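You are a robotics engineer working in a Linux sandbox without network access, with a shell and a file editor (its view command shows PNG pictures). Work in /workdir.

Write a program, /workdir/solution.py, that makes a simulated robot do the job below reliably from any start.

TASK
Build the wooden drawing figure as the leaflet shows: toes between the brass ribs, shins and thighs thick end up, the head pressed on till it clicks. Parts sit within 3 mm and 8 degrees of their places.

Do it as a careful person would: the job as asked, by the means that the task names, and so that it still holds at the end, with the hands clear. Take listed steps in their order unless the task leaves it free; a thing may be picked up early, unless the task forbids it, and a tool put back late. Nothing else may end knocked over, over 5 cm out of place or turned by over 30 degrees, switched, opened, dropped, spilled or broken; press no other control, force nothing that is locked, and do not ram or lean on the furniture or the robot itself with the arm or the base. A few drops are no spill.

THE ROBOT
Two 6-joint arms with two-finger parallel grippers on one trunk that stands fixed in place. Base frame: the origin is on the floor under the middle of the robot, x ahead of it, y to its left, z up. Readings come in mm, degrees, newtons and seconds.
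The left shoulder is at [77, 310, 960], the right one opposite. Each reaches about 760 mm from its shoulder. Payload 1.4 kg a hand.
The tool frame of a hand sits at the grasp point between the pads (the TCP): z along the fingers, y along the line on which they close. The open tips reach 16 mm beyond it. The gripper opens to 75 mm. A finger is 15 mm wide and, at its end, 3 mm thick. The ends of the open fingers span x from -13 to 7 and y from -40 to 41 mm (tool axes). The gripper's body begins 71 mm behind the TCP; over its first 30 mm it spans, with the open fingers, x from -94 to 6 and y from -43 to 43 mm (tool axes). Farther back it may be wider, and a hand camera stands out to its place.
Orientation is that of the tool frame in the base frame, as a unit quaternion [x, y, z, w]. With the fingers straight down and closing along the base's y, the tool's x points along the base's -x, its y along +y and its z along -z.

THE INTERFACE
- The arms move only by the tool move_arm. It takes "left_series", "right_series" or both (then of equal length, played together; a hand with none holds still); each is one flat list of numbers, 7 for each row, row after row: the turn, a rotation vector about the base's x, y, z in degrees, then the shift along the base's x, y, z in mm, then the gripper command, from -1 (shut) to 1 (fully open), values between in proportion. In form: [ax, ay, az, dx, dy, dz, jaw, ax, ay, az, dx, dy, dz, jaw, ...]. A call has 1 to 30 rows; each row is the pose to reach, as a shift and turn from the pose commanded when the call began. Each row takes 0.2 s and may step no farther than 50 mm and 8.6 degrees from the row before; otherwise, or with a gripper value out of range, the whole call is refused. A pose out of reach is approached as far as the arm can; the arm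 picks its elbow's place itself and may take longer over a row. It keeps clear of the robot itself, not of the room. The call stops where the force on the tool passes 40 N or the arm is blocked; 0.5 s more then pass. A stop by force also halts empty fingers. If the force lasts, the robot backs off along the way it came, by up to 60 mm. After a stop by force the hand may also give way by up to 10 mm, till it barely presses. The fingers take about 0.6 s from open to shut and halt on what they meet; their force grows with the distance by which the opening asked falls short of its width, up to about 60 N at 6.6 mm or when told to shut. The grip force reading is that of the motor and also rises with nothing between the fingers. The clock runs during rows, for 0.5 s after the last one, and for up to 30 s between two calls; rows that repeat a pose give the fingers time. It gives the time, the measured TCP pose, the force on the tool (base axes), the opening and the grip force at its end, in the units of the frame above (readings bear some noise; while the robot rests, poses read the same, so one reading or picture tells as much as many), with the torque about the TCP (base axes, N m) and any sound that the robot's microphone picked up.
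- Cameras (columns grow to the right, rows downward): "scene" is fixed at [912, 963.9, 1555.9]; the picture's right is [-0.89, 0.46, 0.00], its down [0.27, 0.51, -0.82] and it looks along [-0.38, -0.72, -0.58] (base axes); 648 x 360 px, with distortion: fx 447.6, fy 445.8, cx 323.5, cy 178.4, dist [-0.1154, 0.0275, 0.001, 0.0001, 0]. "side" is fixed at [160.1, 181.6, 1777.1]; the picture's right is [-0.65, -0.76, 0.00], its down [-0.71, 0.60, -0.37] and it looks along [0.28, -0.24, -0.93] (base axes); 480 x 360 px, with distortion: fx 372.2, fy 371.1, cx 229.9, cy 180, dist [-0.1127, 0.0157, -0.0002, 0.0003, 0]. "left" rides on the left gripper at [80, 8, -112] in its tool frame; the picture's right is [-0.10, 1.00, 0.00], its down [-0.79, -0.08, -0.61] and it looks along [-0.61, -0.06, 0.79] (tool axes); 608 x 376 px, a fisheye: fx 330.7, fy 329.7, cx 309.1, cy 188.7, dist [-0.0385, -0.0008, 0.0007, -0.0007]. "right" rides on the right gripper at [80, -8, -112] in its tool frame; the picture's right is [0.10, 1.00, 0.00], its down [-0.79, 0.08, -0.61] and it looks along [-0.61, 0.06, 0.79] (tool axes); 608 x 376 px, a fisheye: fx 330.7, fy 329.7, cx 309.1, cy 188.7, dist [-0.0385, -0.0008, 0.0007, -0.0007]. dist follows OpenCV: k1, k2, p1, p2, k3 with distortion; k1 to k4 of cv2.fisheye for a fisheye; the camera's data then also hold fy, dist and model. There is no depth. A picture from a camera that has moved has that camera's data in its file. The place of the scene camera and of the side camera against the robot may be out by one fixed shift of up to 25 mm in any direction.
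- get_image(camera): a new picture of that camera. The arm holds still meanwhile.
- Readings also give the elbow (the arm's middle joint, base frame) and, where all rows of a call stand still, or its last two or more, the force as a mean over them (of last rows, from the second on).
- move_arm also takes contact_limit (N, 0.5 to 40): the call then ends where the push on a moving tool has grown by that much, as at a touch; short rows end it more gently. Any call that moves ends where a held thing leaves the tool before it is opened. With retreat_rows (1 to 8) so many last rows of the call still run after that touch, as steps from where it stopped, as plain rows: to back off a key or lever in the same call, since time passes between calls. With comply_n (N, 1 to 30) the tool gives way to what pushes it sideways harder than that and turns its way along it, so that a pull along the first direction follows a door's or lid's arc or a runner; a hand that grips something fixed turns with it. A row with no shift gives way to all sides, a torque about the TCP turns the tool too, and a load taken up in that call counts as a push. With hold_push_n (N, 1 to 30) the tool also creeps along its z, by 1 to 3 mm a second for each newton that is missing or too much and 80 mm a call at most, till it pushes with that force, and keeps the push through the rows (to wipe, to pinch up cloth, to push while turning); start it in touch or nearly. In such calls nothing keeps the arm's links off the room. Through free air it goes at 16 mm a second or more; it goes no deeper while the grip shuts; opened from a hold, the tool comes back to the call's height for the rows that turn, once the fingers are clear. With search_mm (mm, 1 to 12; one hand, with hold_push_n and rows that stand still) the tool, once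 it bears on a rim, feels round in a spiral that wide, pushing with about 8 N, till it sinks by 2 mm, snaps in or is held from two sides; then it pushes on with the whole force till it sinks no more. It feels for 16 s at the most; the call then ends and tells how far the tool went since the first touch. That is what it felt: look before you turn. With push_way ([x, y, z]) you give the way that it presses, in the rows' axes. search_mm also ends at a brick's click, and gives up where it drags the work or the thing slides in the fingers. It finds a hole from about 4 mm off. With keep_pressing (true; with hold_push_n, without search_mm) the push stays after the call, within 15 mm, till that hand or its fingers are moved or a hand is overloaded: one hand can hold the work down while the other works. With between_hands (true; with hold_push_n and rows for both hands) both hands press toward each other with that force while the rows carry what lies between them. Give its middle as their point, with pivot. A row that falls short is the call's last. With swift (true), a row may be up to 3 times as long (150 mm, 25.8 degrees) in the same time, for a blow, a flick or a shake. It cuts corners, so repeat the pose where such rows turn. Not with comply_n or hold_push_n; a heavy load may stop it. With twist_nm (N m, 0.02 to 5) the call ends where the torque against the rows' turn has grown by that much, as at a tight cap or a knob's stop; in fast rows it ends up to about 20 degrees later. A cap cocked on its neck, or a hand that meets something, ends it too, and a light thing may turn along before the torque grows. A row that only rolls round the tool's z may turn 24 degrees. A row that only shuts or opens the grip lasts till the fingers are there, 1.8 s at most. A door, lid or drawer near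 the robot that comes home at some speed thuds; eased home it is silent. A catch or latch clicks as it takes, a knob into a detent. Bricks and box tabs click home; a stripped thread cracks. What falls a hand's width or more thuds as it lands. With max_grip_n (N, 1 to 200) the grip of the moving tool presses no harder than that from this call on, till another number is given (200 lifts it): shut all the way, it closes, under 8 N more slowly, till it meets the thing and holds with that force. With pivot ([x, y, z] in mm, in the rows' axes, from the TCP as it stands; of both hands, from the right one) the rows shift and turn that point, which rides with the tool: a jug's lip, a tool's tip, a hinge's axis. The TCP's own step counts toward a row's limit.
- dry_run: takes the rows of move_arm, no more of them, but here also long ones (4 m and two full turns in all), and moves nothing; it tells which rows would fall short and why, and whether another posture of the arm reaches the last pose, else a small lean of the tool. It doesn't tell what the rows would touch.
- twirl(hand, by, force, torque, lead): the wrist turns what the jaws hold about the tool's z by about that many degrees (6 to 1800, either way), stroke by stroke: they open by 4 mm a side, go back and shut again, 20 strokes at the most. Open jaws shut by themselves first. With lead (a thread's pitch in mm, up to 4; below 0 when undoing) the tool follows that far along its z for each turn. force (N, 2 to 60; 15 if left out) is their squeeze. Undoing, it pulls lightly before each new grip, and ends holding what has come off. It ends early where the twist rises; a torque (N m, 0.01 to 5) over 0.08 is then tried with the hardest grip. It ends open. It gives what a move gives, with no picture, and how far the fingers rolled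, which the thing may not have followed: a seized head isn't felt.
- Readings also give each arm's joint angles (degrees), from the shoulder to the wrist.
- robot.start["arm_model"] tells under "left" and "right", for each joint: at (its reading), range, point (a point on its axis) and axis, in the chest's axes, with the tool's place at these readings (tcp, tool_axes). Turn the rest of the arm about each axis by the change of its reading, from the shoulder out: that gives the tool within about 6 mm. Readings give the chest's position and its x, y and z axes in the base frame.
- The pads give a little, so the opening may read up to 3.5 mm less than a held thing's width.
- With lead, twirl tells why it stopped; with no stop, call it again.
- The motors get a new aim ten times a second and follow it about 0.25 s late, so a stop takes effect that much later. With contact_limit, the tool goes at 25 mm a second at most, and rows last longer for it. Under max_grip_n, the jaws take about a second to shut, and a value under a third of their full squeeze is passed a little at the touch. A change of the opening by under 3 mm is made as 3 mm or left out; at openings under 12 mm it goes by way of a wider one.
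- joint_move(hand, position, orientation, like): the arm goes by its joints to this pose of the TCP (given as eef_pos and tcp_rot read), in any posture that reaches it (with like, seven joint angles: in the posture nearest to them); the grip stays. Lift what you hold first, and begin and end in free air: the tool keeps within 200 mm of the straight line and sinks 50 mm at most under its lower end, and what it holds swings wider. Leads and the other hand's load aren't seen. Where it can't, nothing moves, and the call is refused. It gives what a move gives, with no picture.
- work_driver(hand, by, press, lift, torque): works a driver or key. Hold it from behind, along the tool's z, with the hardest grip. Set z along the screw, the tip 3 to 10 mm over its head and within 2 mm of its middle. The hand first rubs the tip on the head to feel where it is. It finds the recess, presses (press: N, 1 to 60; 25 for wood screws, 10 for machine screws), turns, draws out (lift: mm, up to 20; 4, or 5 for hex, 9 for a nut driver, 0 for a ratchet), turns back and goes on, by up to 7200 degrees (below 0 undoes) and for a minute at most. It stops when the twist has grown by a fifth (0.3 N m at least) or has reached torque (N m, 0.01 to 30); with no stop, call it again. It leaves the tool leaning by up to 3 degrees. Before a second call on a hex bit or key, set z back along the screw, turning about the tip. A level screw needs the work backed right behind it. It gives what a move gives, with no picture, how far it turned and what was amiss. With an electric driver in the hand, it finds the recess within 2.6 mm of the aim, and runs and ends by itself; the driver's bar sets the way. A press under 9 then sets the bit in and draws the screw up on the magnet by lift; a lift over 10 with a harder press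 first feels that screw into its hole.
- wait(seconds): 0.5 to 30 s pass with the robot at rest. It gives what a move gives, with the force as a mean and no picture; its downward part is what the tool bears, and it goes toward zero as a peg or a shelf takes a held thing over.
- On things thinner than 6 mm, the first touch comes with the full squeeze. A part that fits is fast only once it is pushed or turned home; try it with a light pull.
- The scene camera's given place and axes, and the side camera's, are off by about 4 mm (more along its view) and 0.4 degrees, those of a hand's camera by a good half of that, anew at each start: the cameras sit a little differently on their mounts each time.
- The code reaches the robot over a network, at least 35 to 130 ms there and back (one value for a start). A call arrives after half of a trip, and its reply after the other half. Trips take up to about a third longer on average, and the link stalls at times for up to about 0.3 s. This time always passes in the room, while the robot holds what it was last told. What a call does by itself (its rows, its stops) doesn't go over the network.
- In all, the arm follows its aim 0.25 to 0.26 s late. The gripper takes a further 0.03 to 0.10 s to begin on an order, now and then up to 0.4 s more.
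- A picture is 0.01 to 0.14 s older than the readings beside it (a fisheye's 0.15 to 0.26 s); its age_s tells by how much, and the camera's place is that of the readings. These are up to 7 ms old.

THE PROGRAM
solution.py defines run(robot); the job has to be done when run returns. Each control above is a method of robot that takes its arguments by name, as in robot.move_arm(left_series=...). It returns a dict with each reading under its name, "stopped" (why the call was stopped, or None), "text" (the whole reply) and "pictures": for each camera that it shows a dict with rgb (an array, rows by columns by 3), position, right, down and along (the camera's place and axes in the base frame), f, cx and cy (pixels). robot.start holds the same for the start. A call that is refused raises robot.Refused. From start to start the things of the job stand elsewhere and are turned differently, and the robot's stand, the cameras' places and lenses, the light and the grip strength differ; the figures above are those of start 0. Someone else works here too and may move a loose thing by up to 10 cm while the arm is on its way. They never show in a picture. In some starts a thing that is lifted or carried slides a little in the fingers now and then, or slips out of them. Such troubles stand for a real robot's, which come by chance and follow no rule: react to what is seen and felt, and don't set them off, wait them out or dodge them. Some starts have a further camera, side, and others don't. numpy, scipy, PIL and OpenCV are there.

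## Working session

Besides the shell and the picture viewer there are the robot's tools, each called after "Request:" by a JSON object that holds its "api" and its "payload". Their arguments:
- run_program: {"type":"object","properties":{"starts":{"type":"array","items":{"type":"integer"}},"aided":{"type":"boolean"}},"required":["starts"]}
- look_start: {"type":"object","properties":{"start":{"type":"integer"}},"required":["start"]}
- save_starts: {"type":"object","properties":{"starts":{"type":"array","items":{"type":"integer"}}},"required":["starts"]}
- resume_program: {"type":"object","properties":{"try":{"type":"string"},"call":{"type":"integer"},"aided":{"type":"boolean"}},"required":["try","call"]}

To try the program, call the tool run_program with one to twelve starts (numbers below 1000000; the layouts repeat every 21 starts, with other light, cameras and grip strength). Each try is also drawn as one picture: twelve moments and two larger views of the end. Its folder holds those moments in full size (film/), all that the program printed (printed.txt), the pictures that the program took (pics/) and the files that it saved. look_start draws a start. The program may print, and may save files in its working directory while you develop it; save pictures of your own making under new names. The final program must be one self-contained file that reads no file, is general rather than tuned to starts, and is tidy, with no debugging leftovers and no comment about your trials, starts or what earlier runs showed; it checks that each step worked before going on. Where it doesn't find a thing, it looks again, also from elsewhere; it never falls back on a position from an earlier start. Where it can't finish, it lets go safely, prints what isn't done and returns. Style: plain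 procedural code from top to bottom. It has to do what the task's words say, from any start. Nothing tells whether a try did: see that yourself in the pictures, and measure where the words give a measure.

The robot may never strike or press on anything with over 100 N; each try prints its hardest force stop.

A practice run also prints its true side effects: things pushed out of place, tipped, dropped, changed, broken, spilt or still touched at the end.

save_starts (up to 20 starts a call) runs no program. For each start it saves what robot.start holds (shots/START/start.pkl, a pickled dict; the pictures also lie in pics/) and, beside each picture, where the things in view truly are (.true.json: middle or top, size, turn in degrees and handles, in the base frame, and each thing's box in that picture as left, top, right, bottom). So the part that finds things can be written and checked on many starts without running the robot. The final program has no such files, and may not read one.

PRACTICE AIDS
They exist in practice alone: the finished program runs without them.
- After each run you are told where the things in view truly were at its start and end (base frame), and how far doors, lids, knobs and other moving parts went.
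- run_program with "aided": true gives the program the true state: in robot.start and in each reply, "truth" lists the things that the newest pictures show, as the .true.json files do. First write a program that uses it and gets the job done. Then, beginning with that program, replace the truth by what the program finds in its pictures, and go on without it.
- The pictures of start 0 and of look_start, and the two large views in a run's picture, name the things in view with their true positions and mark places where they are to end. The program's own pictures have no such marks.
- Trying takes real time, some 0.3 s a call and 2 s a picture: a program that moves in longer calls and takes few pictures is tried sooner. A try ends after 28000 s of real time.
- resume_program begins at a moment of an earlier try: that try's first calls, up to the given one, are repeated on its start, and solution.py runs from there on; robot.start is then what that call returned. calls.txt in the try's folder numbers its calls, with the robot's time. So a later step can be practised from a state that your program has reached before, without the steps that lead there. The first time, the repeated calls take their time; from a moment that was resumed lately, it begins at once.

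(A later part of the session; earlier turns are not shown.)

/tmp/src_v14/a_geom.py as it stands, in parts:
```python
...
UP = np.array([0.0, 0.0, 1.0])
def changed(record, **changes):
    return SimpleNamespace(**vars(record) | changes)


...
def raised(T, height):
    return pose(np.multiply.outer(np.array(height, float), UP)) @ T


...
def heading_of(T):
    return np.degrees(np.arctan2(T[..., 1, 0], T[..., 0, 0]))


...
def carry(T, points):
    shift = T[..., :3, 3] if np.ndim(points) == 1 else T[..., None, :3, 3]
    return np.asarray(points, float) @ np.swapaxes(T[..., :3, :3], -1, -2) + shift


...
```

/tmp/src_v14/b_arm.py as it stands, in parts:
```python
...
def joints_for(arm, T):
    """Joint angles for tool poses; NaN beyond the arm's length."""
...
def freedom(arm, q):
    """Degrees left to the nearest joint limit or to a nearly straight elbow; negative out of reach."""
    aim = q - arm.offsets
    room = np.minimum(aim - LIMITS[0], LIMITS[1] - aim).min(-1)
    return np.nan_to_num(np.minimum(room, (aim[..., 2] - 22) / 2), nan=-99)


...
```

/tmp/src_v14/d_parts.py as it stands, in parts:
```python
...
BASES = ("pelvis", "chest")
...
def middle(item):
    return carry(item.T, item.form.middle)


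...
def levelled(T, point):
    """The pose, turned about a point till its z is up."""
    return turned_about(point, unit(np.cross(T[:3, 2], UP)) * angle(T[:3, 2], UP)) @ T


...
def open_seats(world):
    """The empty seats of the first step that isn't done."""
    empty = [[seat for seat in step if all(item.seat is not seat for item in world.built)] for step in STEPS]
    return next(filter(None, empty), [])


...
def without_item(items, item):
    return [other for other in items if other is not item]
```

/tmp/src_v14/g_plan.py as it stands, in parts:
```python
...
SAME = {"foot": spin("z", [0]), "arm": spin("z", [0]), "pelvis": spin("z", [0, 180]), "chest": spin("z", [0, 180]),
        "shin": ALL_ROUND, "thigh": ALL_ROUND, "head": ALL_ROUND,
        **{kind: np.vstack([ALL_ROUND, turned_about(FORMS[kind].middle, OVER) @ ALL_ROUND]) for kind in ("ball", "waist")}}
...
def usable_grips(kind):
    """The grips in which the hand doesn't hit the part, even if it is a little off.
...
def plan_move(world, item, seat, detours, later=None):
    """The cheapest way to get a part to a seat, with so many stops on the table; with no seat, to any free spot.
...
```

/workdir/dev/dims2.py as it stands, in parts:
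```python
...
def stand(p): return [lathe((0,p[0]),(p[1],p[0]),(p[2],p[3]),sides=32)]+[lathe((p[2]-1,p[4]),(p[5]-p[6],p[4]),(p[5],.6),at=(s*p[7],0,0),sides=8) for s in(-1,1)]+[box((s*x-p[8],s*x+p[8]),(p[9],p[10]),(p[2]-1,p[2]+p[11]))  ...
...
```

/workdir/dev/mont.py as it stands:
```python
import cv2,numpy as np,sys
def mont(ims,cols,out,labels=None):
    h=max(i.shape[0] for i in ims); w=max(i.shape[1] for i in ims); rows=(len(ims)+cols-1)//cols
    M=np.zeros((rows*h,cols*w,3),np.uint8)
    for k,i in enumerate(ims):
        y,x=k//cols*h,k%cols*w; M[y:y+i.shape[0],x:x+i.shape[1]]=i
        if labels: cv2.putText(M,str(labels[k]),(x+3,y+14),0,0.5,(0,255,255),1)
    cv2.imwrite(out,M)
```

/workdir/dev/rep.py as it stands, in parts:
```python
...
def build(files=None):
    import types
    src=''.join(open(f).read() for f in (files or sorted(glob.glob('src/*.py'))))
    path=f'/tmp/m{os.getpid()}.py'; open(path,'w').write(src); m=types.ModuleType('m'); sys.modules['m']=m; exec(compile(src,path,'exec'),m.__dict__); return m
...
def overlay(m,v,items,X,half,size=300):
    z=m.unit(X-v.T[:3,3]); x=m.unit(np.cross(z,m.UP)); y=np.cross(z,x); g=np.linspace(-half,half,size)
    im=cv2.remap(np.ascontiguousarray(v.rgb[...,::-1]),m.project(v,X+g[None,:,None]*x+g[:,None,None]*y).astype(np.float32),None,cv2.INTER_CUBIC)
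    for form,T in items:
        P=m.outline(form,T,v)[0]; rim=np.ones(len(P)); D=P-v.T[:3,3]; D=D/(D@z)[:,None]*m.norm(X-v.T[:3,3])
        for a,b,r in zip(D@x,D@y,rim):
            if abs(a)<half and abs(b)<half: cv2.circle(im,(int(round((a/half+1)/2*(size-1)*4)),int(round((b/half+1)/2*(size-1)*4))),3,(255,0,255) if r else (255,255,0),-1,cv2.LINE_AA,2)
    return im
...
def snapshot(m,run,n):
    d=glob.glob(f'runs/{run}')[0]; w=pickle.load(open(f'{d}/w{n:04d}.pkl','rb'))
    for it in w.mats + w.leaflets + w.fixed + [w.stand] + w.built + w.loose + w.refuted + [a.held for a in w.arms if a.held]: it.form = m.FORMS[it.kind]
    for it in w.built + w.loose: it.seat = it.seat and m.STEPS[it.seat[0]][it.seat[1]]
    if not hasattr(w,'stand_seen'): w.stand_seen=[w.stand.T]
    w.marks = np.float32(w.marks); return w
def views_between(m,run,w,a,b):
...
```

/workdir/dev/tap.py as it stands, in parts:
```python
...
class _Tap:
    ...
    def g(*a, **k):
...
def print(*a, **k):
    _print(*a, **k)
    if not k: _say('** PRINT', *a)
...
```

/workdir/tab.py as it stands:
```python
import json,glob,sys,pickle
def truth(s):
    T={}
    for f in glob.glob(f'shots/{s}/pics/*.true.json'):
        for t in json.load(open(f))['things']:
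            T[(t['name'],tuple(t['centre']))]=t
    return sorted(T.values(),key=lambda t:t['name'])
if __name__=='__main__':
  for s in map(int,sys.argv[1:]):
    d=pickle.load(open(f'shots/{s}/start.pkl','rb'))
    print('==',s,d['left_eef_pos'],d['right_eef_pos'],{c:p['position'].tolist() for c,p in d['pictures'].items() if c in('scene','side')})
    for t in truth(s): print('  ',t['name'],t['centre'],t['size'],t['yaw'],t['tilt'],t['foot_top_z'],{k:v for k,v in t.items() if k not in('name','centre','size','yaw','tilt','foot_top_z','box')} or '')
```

View /tmp/v.png

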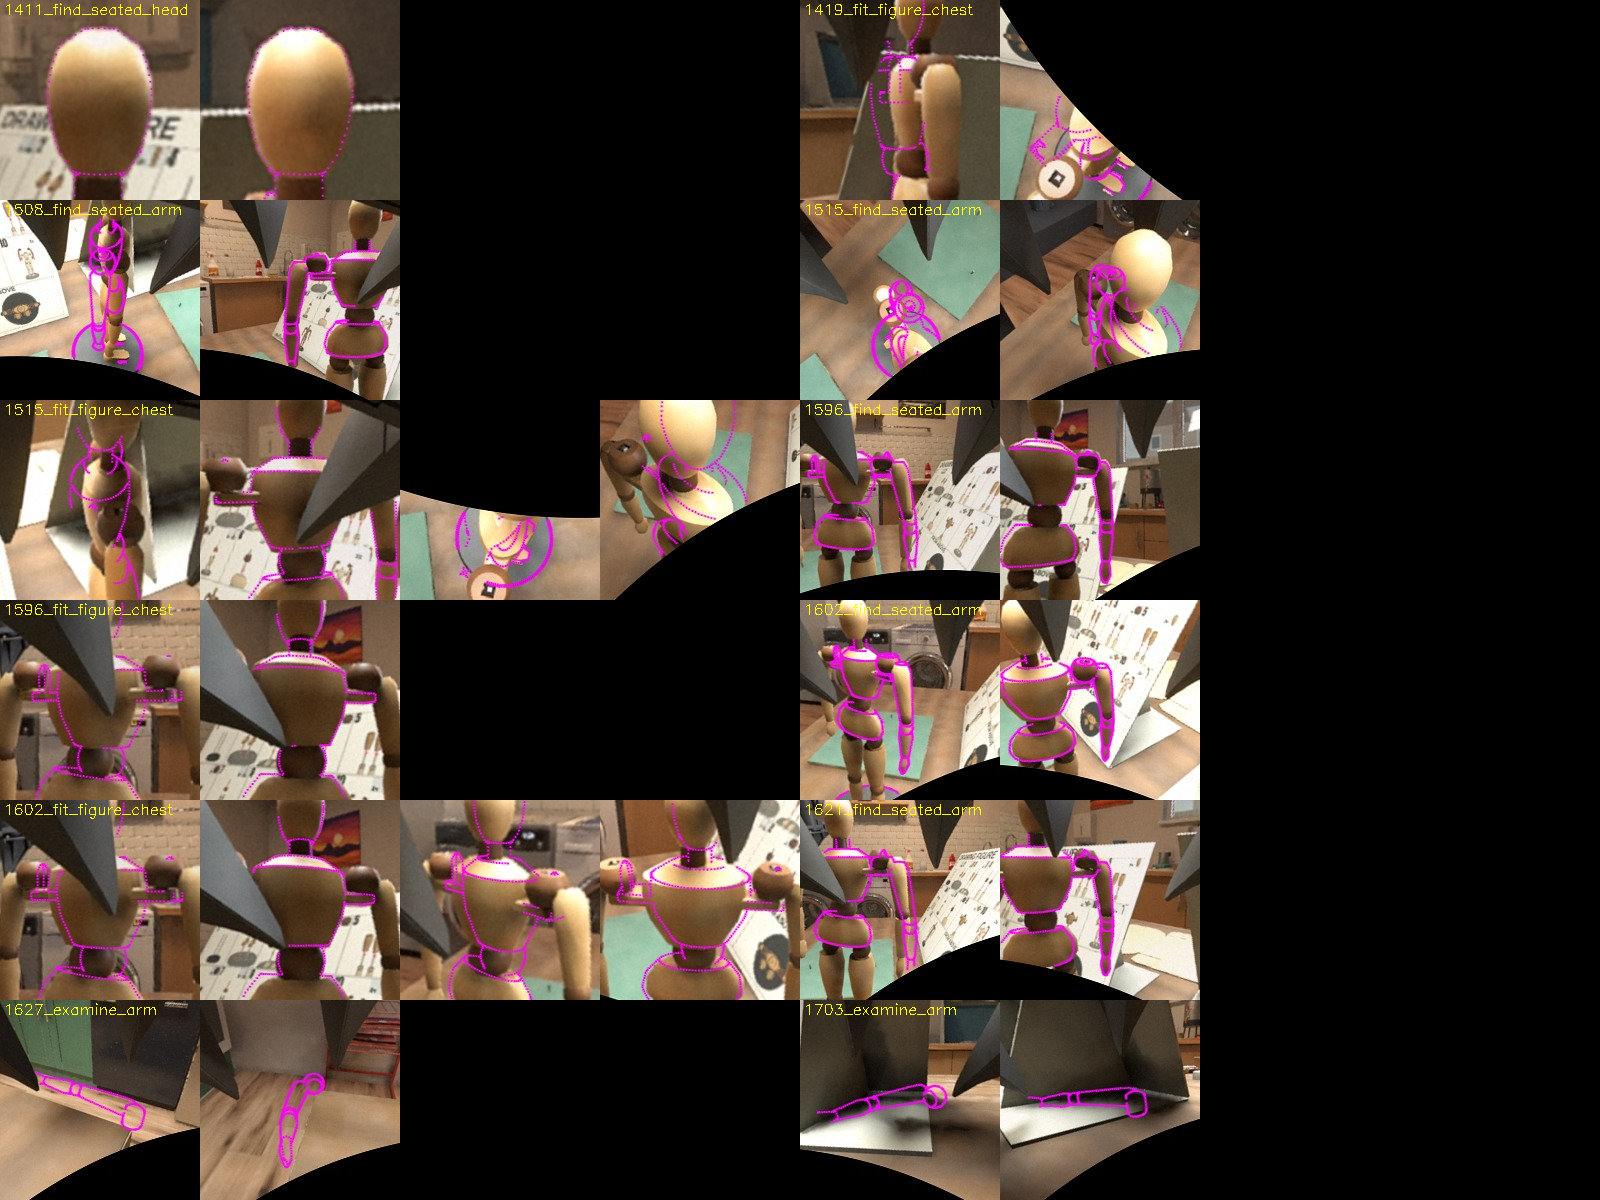

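```bash
cd /workdir; cat src/f_find.py; sed -n 50,80p src/e_fit.py; sed -n 103,170p src/e_fit.py
```

```text
# ---------------------------------------------------------------- finding everything on the table

def table_grid(step):
    return np.dstack(np.meshgrid(np.arange(170, 1000, step), np.arange(-850, 851, step), indexing="ij")).astype(float)


def mosaic(views, step, height, picture):
    """A map of the table: the mean over the views of picture(view, the cells' pixels), near views counting more."""
    grid, total, weights = table_grid(step), 0, 0.1
    points = np.dstack([grid, np.broadcast_to(height, grid.shape[:2])])
    for view in views:
        local = np.float32(carry(inv(view.T), points))
        pixels = through_lens(view, local)
        weight = (cv2.erode(sample(view.free, pixels), np.ones((3, 3))) * (300 / norm(local)) ** 2)[..., None]
        total, weights = total + weight * np.atleast_3d(picture(view, pixels)), weights + weight
    return np.float32(total / weights)


def flat_edges(views, step, height):
    return mosaic(views, step, height, lambda view, pixels: edge_field(sample(view.tones, pixels)))


def peaks(heights, apart, count):
    """Row and column of a map's highest peaks."""
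    found = np.argwhere(heights == ndimage.maximum_filter(heights, apart))
    return found[np.argsort(-heights[tuple(found.T)])[:count]]


def footprints(kind, edges, height, yaws):
    """Poses on the table in which a big thing's lowest edges best fit the table's map of edges (4 mm a cell)."""
    form, scores = FORMS[kind], []
    low = (form.points[:, 2] == 0) & (np.abs(form.points[:, :2] / form.corners[:, :2].max(0)) > 0.7).any(1)
    reach = int(form.radius / 4) + 3
    for T in spin("z", yaws):
        kernel, along = np.zeros((2 * reach + 1,) * 2, complex), carry(T, form.along[low]) @ (1, 1j, 0)
        np.add.at(kernel, tuple(np.round(carry(T, form.points[low])[:, :2].T / 4).astype(int) + reach), np.conj(along) ** 2 / np.abs(along))
        scores.append(blurred(cv2.filter2D(edges[..., 0], -1, kernel.real) + cv2.filter2D(edges[..., 1], -1, kernel.imag), 1))
    best = tuple(peaks(np.max(scores, 0), 7, 100).T)
    return pose(np.c_[table_grid(4)[best], np.full(len(best[0]), height)]) @ spin("z", yaws[np.argmax(scores, 0)[best]])


def find_pair(kind, poses, views):
    """The two things of a kind, from poses near which they may stand."""
    views, found = without(views, []), []
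    for _ in range(2):
        item = thing(kind, search(kind, poses, views, 5, (0.4, 0.4, 1.5), keep=2))
        fit([[item]], views, doubt=(10, 10, 10, 1.5, 1.5, 5), drift=3, spreads=(5, 3, 2, 1.5, 1))
        poses = poses[norm(poses[:, :2, 3] - item.T[:2, 3]) > 1.3 * item.form.radius]
        found.append(item)
    return found


def stood_at(height, items):
    return [thing(item.kind, pose((*item.T[:2, 3], height), heading_of(item.T) * UP)) for item in items]


def level(arms, views):
    """Finds the mats and moves each shoulder so that its camera sees them level and in the same places. Gives the mats."""
    height = max(np.arange(660, 830, 5), key=lambda z: (flat_edges(views, 10, z) ** 2).sum())
    mats = find_pair("mat", footprints("mat", flat_edges(views, 4, height), height - 8, np.arange(0, 180, 3))[:15], views)
    around = pose(lattice(np.arange(-40, 41, 8), np.arange(-32, 33, 8), np.arange(-16, 17, 8)))
    for first in (True, False):
        mats = stood_at(mats[0].T[2, 3], mats)
        for arm in arms:
            own = [view for view in views if view.arm is arm]
            seen = [thing("mat", search("mat", around @ mat.T, without(own, []), 3, (0.4, 0.4, 1)) if first else mat.T) for mat in mats]
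            fit([[mat] for mat in seen] if first else [seen], own, doubt=(10, 10, 10, 1, 1, 1), spreads=(4, 3, 2, 1.5, 1, 1))
            here, there = [np.vstack([carry(mat.T, mat.form.corners) for mat in pair]) for pair in (seen, mats)]
            turn = Rotation.align_vectors(there - there.mean(0), here - here.mean(0))[0].as_rotvec(degrees=True)
            change = turned_about(here.mean(0), turn, there.mean(0) - here.mean(0))
            arm.base = change @ arm.base
            for view in own:
                view.T, view.hand = change @ view.T, change @ view.hand
        fit([[mat] for mat in mats], views, doubt=(10, 10, 0.1, 0.01, 0.01, 1), spreads=(6, 4, 3, 2, 1.5, 1, 1))
    return mats


def find_leaflets(world, views):
    poses = footprints("leaflet", flat_edges(views, 4, world.table), world.table, np.arange(-45, 46, 3))
    poses = poses[poses[:, 0, 3] > min(mat.T[0, 3] for mat in world.mats) + 100]
    leaflets = stood_at(world.table, find_pair("leaflet", np.vstack([poses, poses @ spin("z", 180)]), views))
    fit([[leaflet] for leaflet in leaflets], views, doubt=(10, 10, 0.1, 0.01, 0.01, 1), drift=1, spreads=(4, 3, 2, 1.5, 1))
    return leaflets


def find_stand(world, views):
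    """Finds the stand; what is on it goes along. It counts as moved only where it clearly fits better."""
    views, poses = without(views, []), footprints("stand", flat_edges(views, 4, world.table + 12), world.table, np.zeros(1))[:6]
    poses = (poses[:, None] @ spin("z", np.arange(0, 180, 6))).reshape(-1, 4, 4)
    stand = thing("stand", search("stand", poses, views, 3, (0.3, 0.3, 4)))
    group = [world.stand] + [item for item in world.built + world.loose if item.seat]
    fit([[stand]], views, doubt=(5, 5, 5, 0.5, 0.5, 5), drift=0.7)
    turns = heading_of(world.stand.T) - heading_of(stand.T) + np.arange(-60, 61, 3) if world.built else np.array([0, 180])
    changes = stand.T @ spin("z", turns) @ inv(world.stand.T)
    scores = evidence("ribs", changes @ world.stand.T, views, 0.8)
    scores = scores + sum(evidence(item.kind, changes @ item.T, views, 0.8) for item in group[1:])
    moved = [thing(item.kind, changes[scores.argmax()] @ item.T) for item in group]
    fit([moved], views, doubt=(3, 3, 3, 0.5, 0.5, 3), drift=0.7)
    if agreement(moved, views, []) > 1.15 * agreement(group, views, []):
        for item, found in zip(group, moved):
            item.T = found.T
        world.stand_seen = [world.stand.T]


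def surface(world, places):
    """The height of the table, the mat or the stand's plate under each place."""
    points = np.insert(places[..., :2], 2, world.table + 4, -1)
    on_mat = np.any([distance_to(mat.form, carry(inv(mat.T), points)) < 0 for mat in world.mats], 0)
    return world.table + np.where(norm((points - world.stand.T[:3, 3])[..., :2]) < 63, 17.5, 9 * on_mat)


def standing_out(world, views):
    """A map, 2 mm a cell, of where something small differs from its surroundings."""
    def contrast(view, pixels):
        return sample(np.clip(norm(view.tones - tones(cv2.medianBlur(view.rgb, 51))) / 0.25 - 0.2, 0, 1), pixels)

    grid = table_grid(2)
    marks, out = mosaic(views, 2, surface(world, grid) + 6, contrast)[..., 0], norm(grid - world.stand.T[:2, 3])
    for leaflet in [leaflet for leaflet in world.leaflets if leaflet.T[0, 0] > 0 or not world.setbacks]:
        marks[distance_to(leaflet.form, (grid - leaflet.T[:2, 3]) @ leaflet.T[:2, :3] * (1, 1, 0) + UP) < 3] = 0
    return marks * ((out > 68) | (out < 58) & (world.setbacks > 0))


def disc(cells):
    return cv2.getStructuringElement(cv2.MORPH_ELLIPSE, (cells, cells))


def blobs(world, size):
    marks = cv2.morphologyEx(world.marks, cv2.MORPH_OPEN, disc(7))
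    spots = table_grid(2)[tuple(peaks(blurred(marks, size / 2) - 0.6 * blurred(marks, 1.5 * size) - (marks < 0.2), 7, 300).T)]
    spots = spots[spots[:, 0] < max(leaflet.T[0, 3] for leaflet in world.leaflets)][:50]
    return np.c_[spots, surface(world, spots)]


def best_views(views, point, count):
    """The views that show a point largest."""
    ranked = sorted(views, key=lambda view: norm(view.T[:3, 3] - point))
    return [view for view in ranked if sample(view.free, project(view, point + 10 * np.eye(3))).all()][:count]


def on_floor(form, turns):
    """Poses of a shape, turned in these ways, with its lowest point at the height 0 and its middle above the origin."""
    return pose(np.c_[-carry(turns, form.middle)[:, :2], -carry(turns, form.corners)[..., 2].min(1)]) @ turns


@cache
def lying(kind):
    yaws = np.arange(0, 360, 6 if kind == "arm" else 18)
    turns = [spin("z", yaws if any(tilt) or kind not in ROUND else [0]) @ pose(turn=tilt) for tilt in RESTS[kind]]
    return on_floor(FORMS[kind], np.vstack(turns))


def overlap(a, b):
    """How deep two things seem to be in each other."""
    return -min(distance_to(p.form, carry(inv(p.T) @ q.T, np.vstack([q.form.cloud, q.form.middle]))).min() for p, q in ((a, b), (b, a)))


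def lowest(item):
    return carry(item.T, item.form.corners)[:, 2].min()


def resting(world, kind, place, steps):
    """Poses in which a part may rest at these steps from a place, grouped by how it is turned."""
    levels = np.unique(surface(world, place[:2] + lattice((-12, 12), (-12, 12))))
    places = lattice(place[0] + steps, place[1] + steps, levels)
    return pose(places) @ lying(kind)[:, None]


def find_parts(world, views, kinds, known):
    """Tries each kind of part at each blob and where such a part was before, and keeps the best fits that don't overlap."""
    views, candidates, found = without(views, world.mats + known), [], []
    for kind in sorted(set(kinds)):
        size, reach, step = (10, 15, 5) if kind in ("arm", "foot") else (10, 18, 6) if kind in BASES else (5, 6, 3)
        steps, lengthwise = np.arange(-reach, reach + 1, step), raised(np.eye(4), (-30, 0, 30) if kind == "arm" else [0])[:, None, None]
        before = [item for item in world.loose if item.kind == kind] + (world.fixed if kind in RACKS else [])
        spots = [(item.T[:3, 3], item.T @ spin("z", [[0], [180]])) for item in before]
        spots += [(spot, np.vstack(resting(world, kind, spot, steps) @ lengthwise)) for spot in blobs(world, size)]
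        spots = [(poses, near, 3 + sum(view.f[0] / norm(view.T[:3, 3] - spot) for view in near))
                 for spot, poses in spots if len(near := best_views(views, spot, 8)) > 3]
        rough = [evidence(kind, poses.reshape(-1, 4, 4), near[:5], 2).max() / scale for poses, near, scale in spots]
        for k in np.argsort(rough)[::-1][:10 + 5 * (kinds.count(kind) + min(world.setbacks, 3))]:
            poses, near, scale = spots[k]
            item = thing(kind, search(kind, poses, near, 2, 2 if kind in RACKS else 9, keep=6))
            if world.table - 5 < lowest(item) < max(surface(world, middle(item)), world.table + 9) + 5:
                doubts = sum(other.kind == kind and norm(middle(other) - middle(item)) < 12 for other in world.refuted)
                candidates.append((evidence(kind, item.T[None], near, 0.8)[0] / scale * 0.5 ** doubts, item))
    for score, item in sorted(candidates, key=lambda entry: -entry[0]):
        item.score = score
        if score > 0 and all(overlap(item, other) < 2.5 for other in found + known):
            found.append(item)
    return found


def take_stock(world, views):
    """Finds the stand, the rack and the parts that are still on the table."""
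    find_stand(world, views[len(views) // 2:])
    world.marks, stuck = standing_out(world, views), [item for item in world.loose if item.seat]
    placed, known = [item.kind for item in world.built + stuck + in_hands(world)], world.leaflets + [world.stand] + world.built + stuck
    kinds = [kind for kind in set(KIT) for _ in range(KIT.count(kind) - placed.count(kind))]
    found = find_parts(world, views, [kind for kind in kinds if kind != "arm"] + list(RACKS[:kinds.count("arm") + 1]), known)
    racks = [item for item in found if item.kind in RACKS][:1]
    world.fixed = [thing("holder", rack.T) for rack in racks] or world.fixed
    arms = [thing("arm", rack.T @ T) for rack in racks for T in ON_RACK[:RACKS.index(rack.kind)]]
    found = arms + found + find_parts(world, views, ["arm"] * (kinds.count("arm") - len(arms)), known + world.fixed + arms)
    world.loose = stuck
    for kind in sorted(set(kinds)):
        world.loose += [item for item in found if item.kind == kind][:kinds.count(kind)]
def fit(groups, views, others=(), doubt=((5, 5, 5, 20, 20, 20),), drift=(0.3,), spreads=(2.5, 2, 1.5, 1, 1, 0.8), axes=np.eye(3)):
    """Moves rigid groups of things till their edges lie on those of the pictures, and gives the views as corrected.
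    doubt: for each group, how far it may be off (mm along and degrees about the base's axes, or the given axes for the first one).
    drift: how far each view's place may be off."""
    drifts = np.outer(np.broadcast_to(drift, len(views)), (1, 1, 1, 0.12, 0.12, 0.12))
    prior = np.diag(np.r_[np.broadcast_to(doubt, (len(groups), 6)), drifts].ravel() ** -2.0)
    prior[:6, :6] = np.kron(np.eye(2), axes) @ prior[:6, :6] @ np.kron(np.eye(2), axes.T)
    x, views, others = np.zeros(len(prior)), [changed(view) for view in views], sum(groups, list(others))
    for spread in spreads:
        normal, pull = prior.copy(), -prior @ x
        for k, group in enumerate(groups):
            for v, view in enumerate(views, len(groups)):
                points, pixels, normals, rates, weights = edge_rates(group, view, others)
                if len(points) > 4:
                    offsets, trust = nearest_edges(view, pixels, normals, spread)
                    rates = np.c_[rates, -rates[:, :3], -np.radians(np.cross(points - view.T[:3, 3], rates[:, :3]))]
                    own = np.r_[6 * k:6 * k + 6, 6 * v:6 * v + 6]
                    normal[np.ix_(own, own)] += rates.T * (weights * trust) @ rates
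                    pull[own] += rates.T * (weights * trust) @ offsets
        change = np.linalg.solve(normal, pull)
        x += change
        for group, step in zip(groups, change.reshape(-1, 6)):
            move = turned_about(middle(group[0]), step[3:], step[:3])
            for item in group:
                item.T = move @ item.T
        for view, step in zip(views, change.reshape(-1, 6)[len(groups):]):
            view.T, view.hand = turned_about(view.T[:3, 3], step[3:], step[:3]) @ np.array([view.T, view.hand])
    return views


def agreement(group, views, others):
    return np.float32(rows)


def clues(view, blur):
    """For each pixel, in thousandths: its edge, blurred, whether it counts, and its brightness."""
    if blur not in view.fields:
        counts = view.free.copy()
        for item in view.other_hand:
            for piece in item.form.pieces:
                cv2.fillConvexPoly(counts, cv2.convexHull(np.int32(project(view, carry(item.T, piece)))), 0)
        for item in view.known:
            _, pixels, normals, lengths = outline(item.form, item.T, view)
            half = normals[:, ::-1] * (1, -1) * lengths[:, None] / 2
            cv2.polylines(counts, np.int32(np.stack([pixels - half, pixels + half], 1) + 0.5), False, 0, 2)
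        edges = blurred(view.edges * counts[..., None], blur) * (1 + 0.64 * blur ** 2) ** 0.5
        view.fields[blur] = np.int16(1000 * np.dstack([edges, counts, view.tones[..., 0]]))
    return view.fields[blur]


def evidence(kind, poses, views, blur):
    """For each pose: the length of outline, in pixels, that the views confirm, less a price for each pixel that they should.
    Dark bores add to it."""
    total, form, undo = 0, FORMS[kind], inv(poses)
    for view in views:
        eyes, local = carry(undo, view.T[:3, 3]), np.float32(inv(view.T) @ poses)
        rows = silhouettes(kind)[((eyes - form.middle) @ LOOKS.T).argmax(1)]
        points = rows[..., :3] @ np.swapaxes(local[:, :3, :3], 1, 2) + local[:, None, :3, 3]
        pixels = through_lens(view, points)
        dx, dy = np.moveaxis(through_lens(view, points + rows[..., 3:] @ np.swapaxes(local[:, :3, :3], 1, 2)) - pixels, -1, 0)
        a, b, counts, _ = np.moveaxis(sample(clues(view, blur), pixels) * np.float32(0.001), -1, 0)
        length = np.hypot(dx, dy) + 1e-6
        total = total + ((a * (dy * dy - dx * dx) - 2 * b * dx * dy) / length - 0.2 * counts * length).sum(1)
        for x, z, radius in form.holes:
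            facing = np.maximum(unit(eyes - (x, 0, z))[:, 2] * (1 if z else -1) - 0.2, 0)
            mouth = lathe((z, 0), (z, radius + 2.2), at=(x, 0, 0), sides=5)[4:]
            around = sample(clues(view, blur), through_lens(view, carry(local, mouth))) / 1000
            darker = np.clip((around[:, 1:, 3].mean(1) - around[:, 1:, 3].std(1) - around[:, 0, 3]) / 0.15, -1, 1)
            total += 4 * radius * view.f[0] / norm(eyes) * facing * darker * around[..., 2].min(1)
    return total


def without(views, items):
    """Copies of the views in which the outlines of these things don't count."""
    return [changed(view, known=items, fields={}) for view in views]


def search(kind, poses, views, shift, turn, keep=4):
    """A random search with shrinking steps (mm, degrees) for the best pose. The poses to begin with come in groups;
    the best of a few groups are tried."""
    def moved(steps):
        return turned_about(carry(poses, FORMS[kind].middle), steps[..., 3:], steps[..., :3]) @ poses

    dice, poses = np.random.default_rng(0), poses.reshape(len(poses), -1, 4, 4)
    scores = evidence(kind, poses.reshape(-1, 4, 4), views, 2).reshape(len(poses), -1)
    poses = poses[np.arange(len(poses)), scores.argmax(1)][np.argsort(-scores.max(1))[:keep]]
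    for size, blur in ((1, 2), (0.8, 2), (0.6, 1.3), (0.5, 1.3), (0.4, 1.3), (0.3, 0.8), (0.2, 0.8), (0.15, 0.8)):
        steps = size * dice.normal(size=(48, len(poses), 6)) * np.r_[np.broadcast_to(shift, 3), np.broadcast_to(turn, 3)]
        scores = evidence(kind, moved(steps).reshape(-1, 4, 4), views, blur).reshape(48, -1)
        poses = moved(np.take_along_axis(steps, np.argsort(-scores, 0)[:5, :, None], 0).mean(0))
    return poses[evidence(kind, poses, views, 0.8).argmax()]
```

```bash
cd /workdir; cat > dev/drift.py <<'EOF'
import sys; sys.path[:0]=['dev']
from rep import *
m=build(); globals().update({k:v for k,v in vars(m).items() if not k.startswith('__')})
def row(run,n):
    w=snapshot(m,run,n); B={i.kind:i for i in w.built if i.kind in BASES}
    if 'chest' not in B: return
    s=levelled(w.stand.T,carry(w.stand.T,170*UP))
    print(run,n,'stand',s[:3,3].round(1),'pelvis',(B['pelvis'].T-s)[:3,3].round(1),np.degrees(B['pelvis'].T[:2,2]).round(1),'chest',(B['chest'].T-s)[:3,3].round(1),np.degrees(B['chest'].T[:2,2]).round(1))
for f in sorted(glob.glob('runs/047_start87/w*.pkl')):
    if 900<int(f[-8:-4])<1600: row('047_start87',int(f[-8:-4]))
for d in sorted(glob.glob('runs/04[567]*')):
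    fs=sorted(glob.glob(d+'/w*.pkl'))
    if fs: row(d[5:],int(fs[-1][-8:-4]))
EOF
python3 dev/drift.py; sed -n 22,36p src/e_fit.py
```

```text
047_start87 922 stand [477.9 -24.  726.2] pelvis [ -1.5   0.7 155.2] [0.1 0.4] chest [ -1.3   1.4 198.8] [0. 0.]
047_start87 930 stand [478.3 -24.9 726.3] pelvis [ -1.4   0.7 155.2] [-0.1  0.4] chest [ -2.5   1.6 198.5] [-0.3 -0.6]
047_start87 977 stand [478.8 -24.3 727.2] pelvis [ -1.6   0.7 155.2] [0.4 0.3] chest [ -1.4   1.  198.8] [-0.7 -0.2]
047_start87 986 stand [476.9 -23.5 725.7] pelvis [ -1.7   0.6 155.3] [1.1 0.6] chest [ -1.2   1.5 199. ] [ 0.6 -0.5]
047_start87 1035 stand [477.9 -25.3 726. ] pelvis [ -1.7   0.5 155.3] [1.1 0.9] chest [ -1.3   1.5 199.1] [0.7 0.5]
047_start87 1044 stand [477.  -24.8 725.6] pelvis [ -1.8   0.6 155.3] [1.3 0.8] chest [ -0.5   1.9 199.2] [-0.2 -0.1]
047_start87 1216 stand [470.5 -28.3 726.4] pelvis [ -2.6   0.3 155.4] [4.5 1.8] chest [  5.5   5.2 197.8] [0.3 0.3]
047_start87 1230 stand [469.9 -28.9 727.9] pelvis [ -2.6   0.3 155.4] [4.7 2. ] chest [  6.1   5.7 197.5] [0.5 0.5]
047_start87 1235 stand [469.9 -28.9 727.9] pelvis [ -2.6   0.3 155.4] [4.7 2. ] chest [  6.1   5.7 197.5] [0.5 0.5]
047_start87 1353 stand [476.2 -23.9 725.3] pelvis [ -2.5   0.3 155.4] [4.1 1.8] chest [  5.9   5.6 197.6] [-0.1  0.3]
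047_start87 1402 stand [469.2 -29.3 728.6] pelvis [ -2.7   0.2 155.4] [4.9 2.2] chest [  6.5   5.9 198. ] [-0.   0.2]
047_start87 1410 stand [469.4 -31.2 727.1] pelvis [ -2.8   0.2 155.4] [5.2 2.5] chest [  6.9   6.2 198. ] [0.  0.5]
047_start87 1500 stand [478.  -25.6 727.5] pelvis [ -2.7   0.2 155.4] [5.  2.1] chest [  7.7   7.  198.1] [-0.1  0.2]
047_start87 1588 stand [476.6 -24.4 727.3] pelvis [ -2.7   0.3 155.4] [5.  1.7] chest [  6.9   5.7 198.4] [-0.8 -0.5]
045_start63 1218 stand [472.5 -84.4 720.8] pelvis [  0.6   0.2 154.8] [1.1 0.5] chest [  2.2   2.4 198.4] [-0.2 -0.9]
045_start68 1073 stand [449.3 -58.5 726.7] pelvis [  0.5   0.9 152.9] [ 0.  -0.5] chest [ -2.4  -0.6 197.9] [ 0.3 -0.1]
045_start70 1451 stand [538.9 -19.8 724. ] pelvis [ -0.4   0.5 152.5] [ 1.4 -0.8] chest [  1.5   1.3 195.9] [-0.5 -1.2]
045_start72 2592 stand [460.2 -98.8 722.2] pelvis [ -0.5  -0.3 153.9] [0.2 0.1] chest [ -0.4   0.3 198.5] [-0.2  0.1]
045_start73 1170 stand [509.8 -60.4 722.7] pelvis [ -0.3  -0.1 153.9] [0.1 0.4] chest [ -1.3   0.3 197.4] [-0.8  1.5]
045_start77 1197 stand [469.7  18.6 721.7] pelvis [  0.6  -0.1 153.3] [ 0.1 -0.2] chest [  0.   -1.  196.9] [-0.4  0.5]
046_start65 1360 stand [ 519.2 -103.6  728.4] pelvis [ -0.2   0.1 154.8] [0.6 0.5] chest [ -0.4   1.9 197.4] [ 0.4 -0.1]
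046_start66 1277 stand [474.  -19.7 728.6] pelvis [  0.7  -0.3 154.1] [-0.8  1. ] chest [  1.8   0.7 197.6] [-1.  -0.3]
046_start69 1098 stand [ 464.5 -129.1  725.9] pelvis [ -0.1   1.9 154. ] [-0.1 -1.3] chest [ -0.6   1.5 198. ] [ 0.5 -0.9]
046_start75 1150 stand [466.3 -28.2 720.4] pelvis [ -0.6   0.  155.1] [1.  0.3] chest [ -1.9   0.  199. ] [-0.3  0.2]
046_start78 1409 stand [492.7 -50.1 721.4] pelvis [  1.4   0.8 154. ] [-0.6 -1. ] chest [ -0.1   2.6 198.1] [-0.4 -2.5]
046_start93 1071 stand [462.7 -99.  723.1] pelvis [  0.4   0.3 153.6] [-1.1  0.2] chest [ -1.2  -0.2 197.6] [-0.9  0.2]
047_start71 1344 stand [ 470.  -109.8  721.5] pelvis [  1.2  -0.2 154.6] [-3.1  1.1] chest [ -1.1   2.3 198.9] [-0.2 -0.9]
047_start80 1054 stand [463.6   8.9 726.7] pelvis [  0.3   0.  152.1] [ 0.1 -0.3] chest [ -1.1  -0.1 197. ] [ 0.2 -0.4]
047_start83 1227 stand [500.9  25.7 721.5] pelvis [  1.    2.1 154.3] [-0.9 -1.4] chest [ -0.6   0.3 198.5] [-0.5 -0.3]
047_start86 1238 stand [ 518.8 -108.8  726.3] pelvis [  0.3  -0.8 154.8] [1.  2.2] chest [ -0.7  -0.1 198.2] [ 0.5 -0.5]
047_start87 2282 stand [474.4 -24.1 726.5] pelvis [ -2.7   0.3 155.4] [5.1 1.7] chest [  3.3   2.5 198.6] [-0.1 -1.3]
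047_start99 1097 stand [492.2 -49.5 720.8] pelvis [ -1.6   0.5 155.6] [1.6 0.5] chest [  0.1   2.9 198.5] [ 0.7 -0.6]
    turn_rates = np.radians(np.cross(points - middle(group[0]), rates))
    return points, pixels, normals, np.c_[rates, turn_rates], lengths / (1.5 + (rates ** 2).sum(1))


def best_move(group, views, others, moves, doubt):
    """The one of many small moves (shifts, or turns about its upright) with which a group fits the views best.
    A move of the doubt's size counts half."""
    steps, scores = np.vstack([pose(np.eye(3)), [turned_about(group[0].T[:3, 3], UP)]])[:moves.shape[1]], 0
    for view in views:
        points, pixels, normals, _, weights = edge_rates(group, view, others)
        moved = pixels + np.tensordot(moves, project(view, carry(steps, points)) - pixels, 1)
        scores += edge_match(blurred(view.edges, 1), moved, normals) @ weights
    return moves[(scores / (1 + (norm(moves) / doubt) ** 2)).argmax()]
```

```bash
cd /workdir; grep -vE "glide|fit_figure|fit_hold|in hand" runs/047_start82/trace.txt | awk '$1>=560' | cut -c1-260 | head -40; cat > /tmp/p.py <<'EOF'
import sys; sys.path[:0]=['/workdir/dev']
from rep import *
m=build(); globals().update({k:v for k,v in vars(m).items() if not k.startswith('__')})
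n=int(sorted(glob.glob('runs/047_start82/w*.pkl'))[-1][-8:-4]); w=snapshot(m,'047_start82',n)
print([(i.kind,middle(i).round(),round(heading_of(i.T))) for i in w.loose+w.leaflets+w.mats+[w.stand]],w.table)
vs=views_between(m,'047_start82',w,n-12,n+12); it=[i for i in w.loose if i.kind=='ball'][0]
mont([overlay(m,v,[(x.form,x.T) for x in [it]+w.leaflets],middle(it),130,450) for v in vs[:3]],3,'/tmp/v.png',[str(v.call) for v in vs[:3]])
EOF
python3 /tmp/p.py; for s in 19 40 61; do grep -h "truly, at the start" -r runs/*_start$s/*.txt 2>/dev/null | head -1 | cut -c1-50; done; python3 -c "
import sys; sys.path[:0]=['/workdir']
from tab import truth
print([(t['name'],t['centre']) for t in truth(19) if 'ball' in t['name'] or 'pelvis' in t['name']])"
```

```text
 592   find_seated thigh conf 0.56 [492.7  66.1 809.6] tilt 0.5 hd -27.7 [56, 54]
 592   seated thigh h 0.7 twist -5.8 base -0.2 crooked 0.00 facing -21.9
 592   SEAT thigh
 592 == advance ball 2
 598   examine ball conf 0.55 [478.8 482.2 722.4] tilt 1.4 hd -4.8 [53, 54]
 598  take ball left pitch 30>30 w 18 stop 4 cost 2.8 seat [454.1  81.1 880.7]
 602   reach_for ball conf 0.57 [478.6 482.3 721.6] tilt 0.0 hd -4.7 [57]
 614   width 16.3
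 614  thread ball left pitch 30 stop 4
 652   find_seated ball conf 0.66 [460.4  80.2 864. ] tilt 2.9 hd -18.1 [67, 58]
 652   seated ball h 1.3 twist 3.7 base 0.9 crooked 0.00 facing -21.8
 652   SEAT ball
 652 == advance ball 1
 658   examine ball conf 0.52 [725.3 100.9 721.5] tilt 4.8 hd -3.1 [50, 50]
 658 ** PRINT Setback: no grip gets a ball to its place
 658 == recover
 661 == advance ball 1
 661 ** PRINT Setback: no grip gets a ball to its place
 661 == recover
 663 == advance ball 1
 663 ** PRINT Setback: no grip gets a ball to its place
 663 == recover
 753   find_stand stand conf 0.54 [475.9  70.8 723.5] tilt 0.2 hd -21.7 [48, 56, 55, 56, 54, 52, 47, 55, 63, 58, 49, 0, 48, 46]
 753   find_stand stand conf 0.54 [476.4  72.6 722. ] tilt 0.2 hd -20.9 [49, 56, 56, 58, 55, 51, 48, 53, 61, 57, 49, 0, 49, 48]
 753   STOCK 28 [476.4  72.6 722. ] -21 [('arm', 592, -169, 0), ('arm', 592, -237, 0), ('ball', 725, 99, 5), ('chest', 403, -238, 44), ('head', 634, -25, 16), ('pelvis', 662, 141, 48), ('waist', 586, -344, 15)]
 753 == advance ball 1
 760   examine ball conf 0.51 [725.3 100.5 722.2] tilt 6.8 hd 4.8 [48, 49]
 760 ** PRINT Setback: no grip gets a ball to its place
 760 == recover
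 764 == advance ball 1
 764 ** PRINT Setback: no grip gets a ball to its place
 764 == recover
 766 == advance ball 1
 766 ** PRINT Setback: no grip gets a ball to its place
 766 == recover
 856   find_stand stand conf 0.54 [476.   71.1 723.4] tilt 0.3 hd -21.4 [50, 55, 54, 57, 50, 55, 47, 57, 61, 54, 49, 0, 50, 49]
 856   find_stand stand conf 0.55 [476.4  72.6 722. ] tilt 0.2 hd -20.9 [50, 55, 56, 59, 51, 49, 47, 57, 61, 55, 49, 0, 50, 50]
 856   STOCK 28 [476.4  72.6 722. ] -21 [('arm', 592, -237, 0), ('arm', 592, -169, 0), ('ball', 724, 100, 4), ('chest', 403, -239, 40), ('head', 633, -25, 20), ('pelvis', 662, 141, 46), ('waist', 585, -344, 20)]
 856 == advance ball 1
 862   examine ball conf 0.50 [724.6 100.3 721.8] tilt 5.8 hd 2.2 [46, 51]
[('arm', array([ 592., -237.,  824.]), -90), ('arm', array([ 592., -169.,  824.]), 90), ('ball', array([724., 101., 727.]), 2), ('chest', array([ 403., -239.,  747.]), 128), ('head', array([633., -25., 736.]), -145), ('pelvis', array([662., 141., 738.]), -82), ('waist', array([ 585., -344.,  731.]), -174), ('leaflet', array([ 803., -171.,  838.]), -180), ('leaflet', array([790., 366., 838.]), -3), ('mat', array([531., 319., 726.]), 90), ('mat', array([ 532., -172.,  725.]), 90), ('stand', array([476.,  73., 732.]), -21)] 721.0363666840424
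[('large waist ball', [583.0, -347.0, 738.0]), ('small joint ball', [724.0, 96.0, 736.0]), ('small joint ball', [417.0, 477.0, 736.0]), ('small joint ball', [479.0, 477.0, 736.0]), ('small joint ball', [586.0, 368.0, 745.0]), ('wooden pelvis', [660.0, 136.0, 781.0])]
```

View /tmp/v.png

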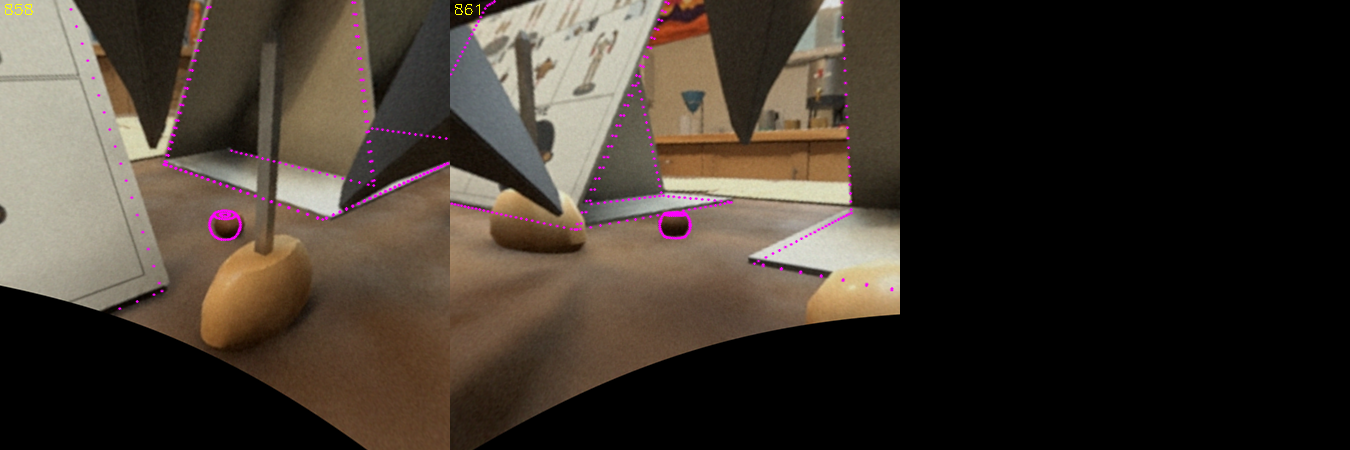

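```bash
cd /workdir; for r in runs/*_start19; do echo $r; grep -E "take |examine ball|PRINT" $r/trace.txt | grep -vE "foot|shin" | cut -c1-130 | head -16; done | tail -36; cat > dev/fb.py <<'EOF'
import sys; sys.path[:0]=['dev']
from rep import *
m=build(); globals().update({k:v for k,v in vars(m).items() if not k.startswith('__')})
m.examined=lambda w,i:i
def show(p): return p and (p.item.kind,p.arm.name,round(p.cost,1),p.grip.width,p.start[:3,3].round(),p.start[:3,2].round(2),p.end[:3,3].round(),p.end[:3,2].round(2))
w=snapshot(m,'047_start82',660); it=[i for i in w.loose if i.kind=='ball'][0]; seat=open_seats(w)[0]
for sb in (0,3):
  w.setbacks=sb
  for name,w2 in [('all',w),('alone',changed(w,loose=[it])),('noleaf',changed(w,leaflets=[])),('nothing',changed(w,loose=[it],leaflets=[],built=[]))]+[('no '+o.kind,changed(w,loose=without_item(w.loose,o))) for o in w.loose if o.kind in('pelvis','head')]:
    print(sb,name,show(plan_move(w2,it,None,0)))
for arm in w.arms:
    H=it.T@SAME['ball']@np.array([g.T for g in usable_grips('ball')])[:,None]; H=H.reshape(-1,4,4); H=H[H[:,2,2]<0]
    for up in (40,25,0):
        f=freedom(arm,joints_for(arm,raised(H,up))); k=np.argsort(-f)[:1]; print(arm.name,up,(f>2).sum(),(f>0).sum(),f[k],H[k,:3,2], 'steepest',H[f>2][:,2,2].min() if (f>2).any() else None)
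pel=[o for o in w.loose if o.kind=='pelvis'][0]; print(show(plan_move(w,pel,None,0)))
EOF
python3 dev/fb.py
```

```text
runs/038_start19
 347   examine ball conf 0.60 [586.8 372.2 730.6] tilt 1.9 hd -3.0 [50, 66] 
 347  take ball left pitch 42>42 w 18 stop 8 cost 2.2 seat [452.1  83.  813. ]
 380 ** PRINT Setback: the right arm was stopped
 429   examine ball conf 0.62 [418.  481.3 722.1] tilt 4.2 hd 2.8 [63, 57] 
 429  take ball left pitch 30>30 w 18 stop 40 cost 3.5 seat [487.6  67.3 814.2]
 480  take thigh left pitch 48>48 w 26.4 stop 0 cost 0.4 seat [454.   80.6 850.5]
 536  take thigh left pitch 60>60 w 26.4 stop 0 cost 0.4 seat [488.1  67.4 849.1]
 588   examine ball conf 0.64 [478.3 481.1 722.2] tilt 3.0 hd -2.9 [66, 57] 
 588  take ball left pitch 30>30 w 18 stop 4 cost 2.8 seat [452.9  80.9 881.2]
 639   examine ball conf 0.54 [724.9  99.1 721.4] tilt 5.0 hd 3.3 [50, 53] 
 645  take pelvis left pitch 60>60 w 4.8 stop 0 cost 0.9 REST [513.9 323.  786.1]
 660  take ball left pitch 54>54 w 18 stop 4 cost 4.6 seat [484.   71.  877.8]
 670 ** PRINT Setback: the hand met something beside the ball
 682   examine ball conf 0.53 [725.6  99.5 721. ] tilt 3.1 hd 1.3 [51, 52] 
 682  take ball left pitch 54>54 w 18 stop 4 cost 4.8 seat [484.   71.  877.8]
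 749  take head left pitch 53>-36 w 26.8 stop 0 cost 1.8 REST [383.1 176.9 749. ]
runs/039_start19
 115 ** PRINT ) if who == 'fit_hold' else '')
runs/040_start19
 359   examine ball conf 0.61 [586.5 370.4 731.9] tilt 2.8 hd -5.8 [52, 66]
 359  take ball left pitch 42>42 w 18 stop 8 cost 2.2 seat [451.4  79.  814.3]
 393 ** PRINT Setback: the right arm finds no free way
 443   examine ball conf 0.57 [417.3 480.1 722.9] tilt 2.0 hd -0.8 [54, 58]
 443  take ball left pitch 30>30 w 18 stop 40 cost 3.5 seat [488.3  65.6 814.8]
 500  take thigh left pitch 48>48 w 26.4 stop 0 cost 0.4 seat [453.7  78.7 851.8]
 555  take thigh left pitch 60>60 w 26.4 stop 0 cost 0.4 seat [487.1  65.3 850.2]
 610   examine ball conf 0.58 [478.9 480.3 723. ] tilt 1.7 hd 7.1 [57, 57]
 610  take ball left pitch 30>30 w 18 stop 4 cost 2.7 seat [453.3  79.1 882.7]
 665   examine ball conf 0.51 [722.8  96.5 721.6] tilt 13.9 hd 5.2 [55, 44]
 671  take pelvis left pitch 60>60 w 4.8 stop 0 cost 0.9 REST [513.9 323.  787.3]
 686  take ball left pitch 54>54 w 18 stop 4 cost 4.8 seat [483.7  69.1 879.1]
 699 ** PRINT Setback: the hand met something beside the ball
 711   examine ball conf 0.53 [725.3  97.6 722.2] tilt 2.1 hd 2.6 [52, 51]
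 711  take ball left pitch 54>54 w 18 stop 4 cost 4.9 seat [483.7  69.1 879.1]
 784  take pelvis left pitch 54>54 w 29.4 stop 0 cost 0.7 seat [466.9  72.8 895.1]
0 all None
0 alone None
0 noleaf None
0 nothing None
0 no head None
0 no pelvis None
3 all None
3 alone None
3 noleaf None
3 nothing None
3 no head None
3 no pelvis None
left 40 2263 2312 [24.86] [[ 0.94 -0.31 -0.1 ]] steepest -0.6064382791057163
left 25 2129 2178 [23.92] [[ 0.94 -0.31 -0.1 ]] steepest -0.6064382791057163
left 0 1858 1903 [22.15] [[ 0.97 -0.14 -0.19]] steepest -0.6064382791057163
right 40 0 0 [-99.] [[-0.  0. -1.]] steepest None
right 25 0 0 [-99.] [[-0.  0. -1.]] steepest None
right 0 0 0 [-99.] [[-0.  0. -1.]] steepest None
('pelvis', 'left', np.float64(1.5), 4.8, array([653., 139., 781.]), array([ 0.86,  0.11, -0.49]), array([546., 245., 790.]), array([ 0.82, -0.27, -0.5 ]))
```

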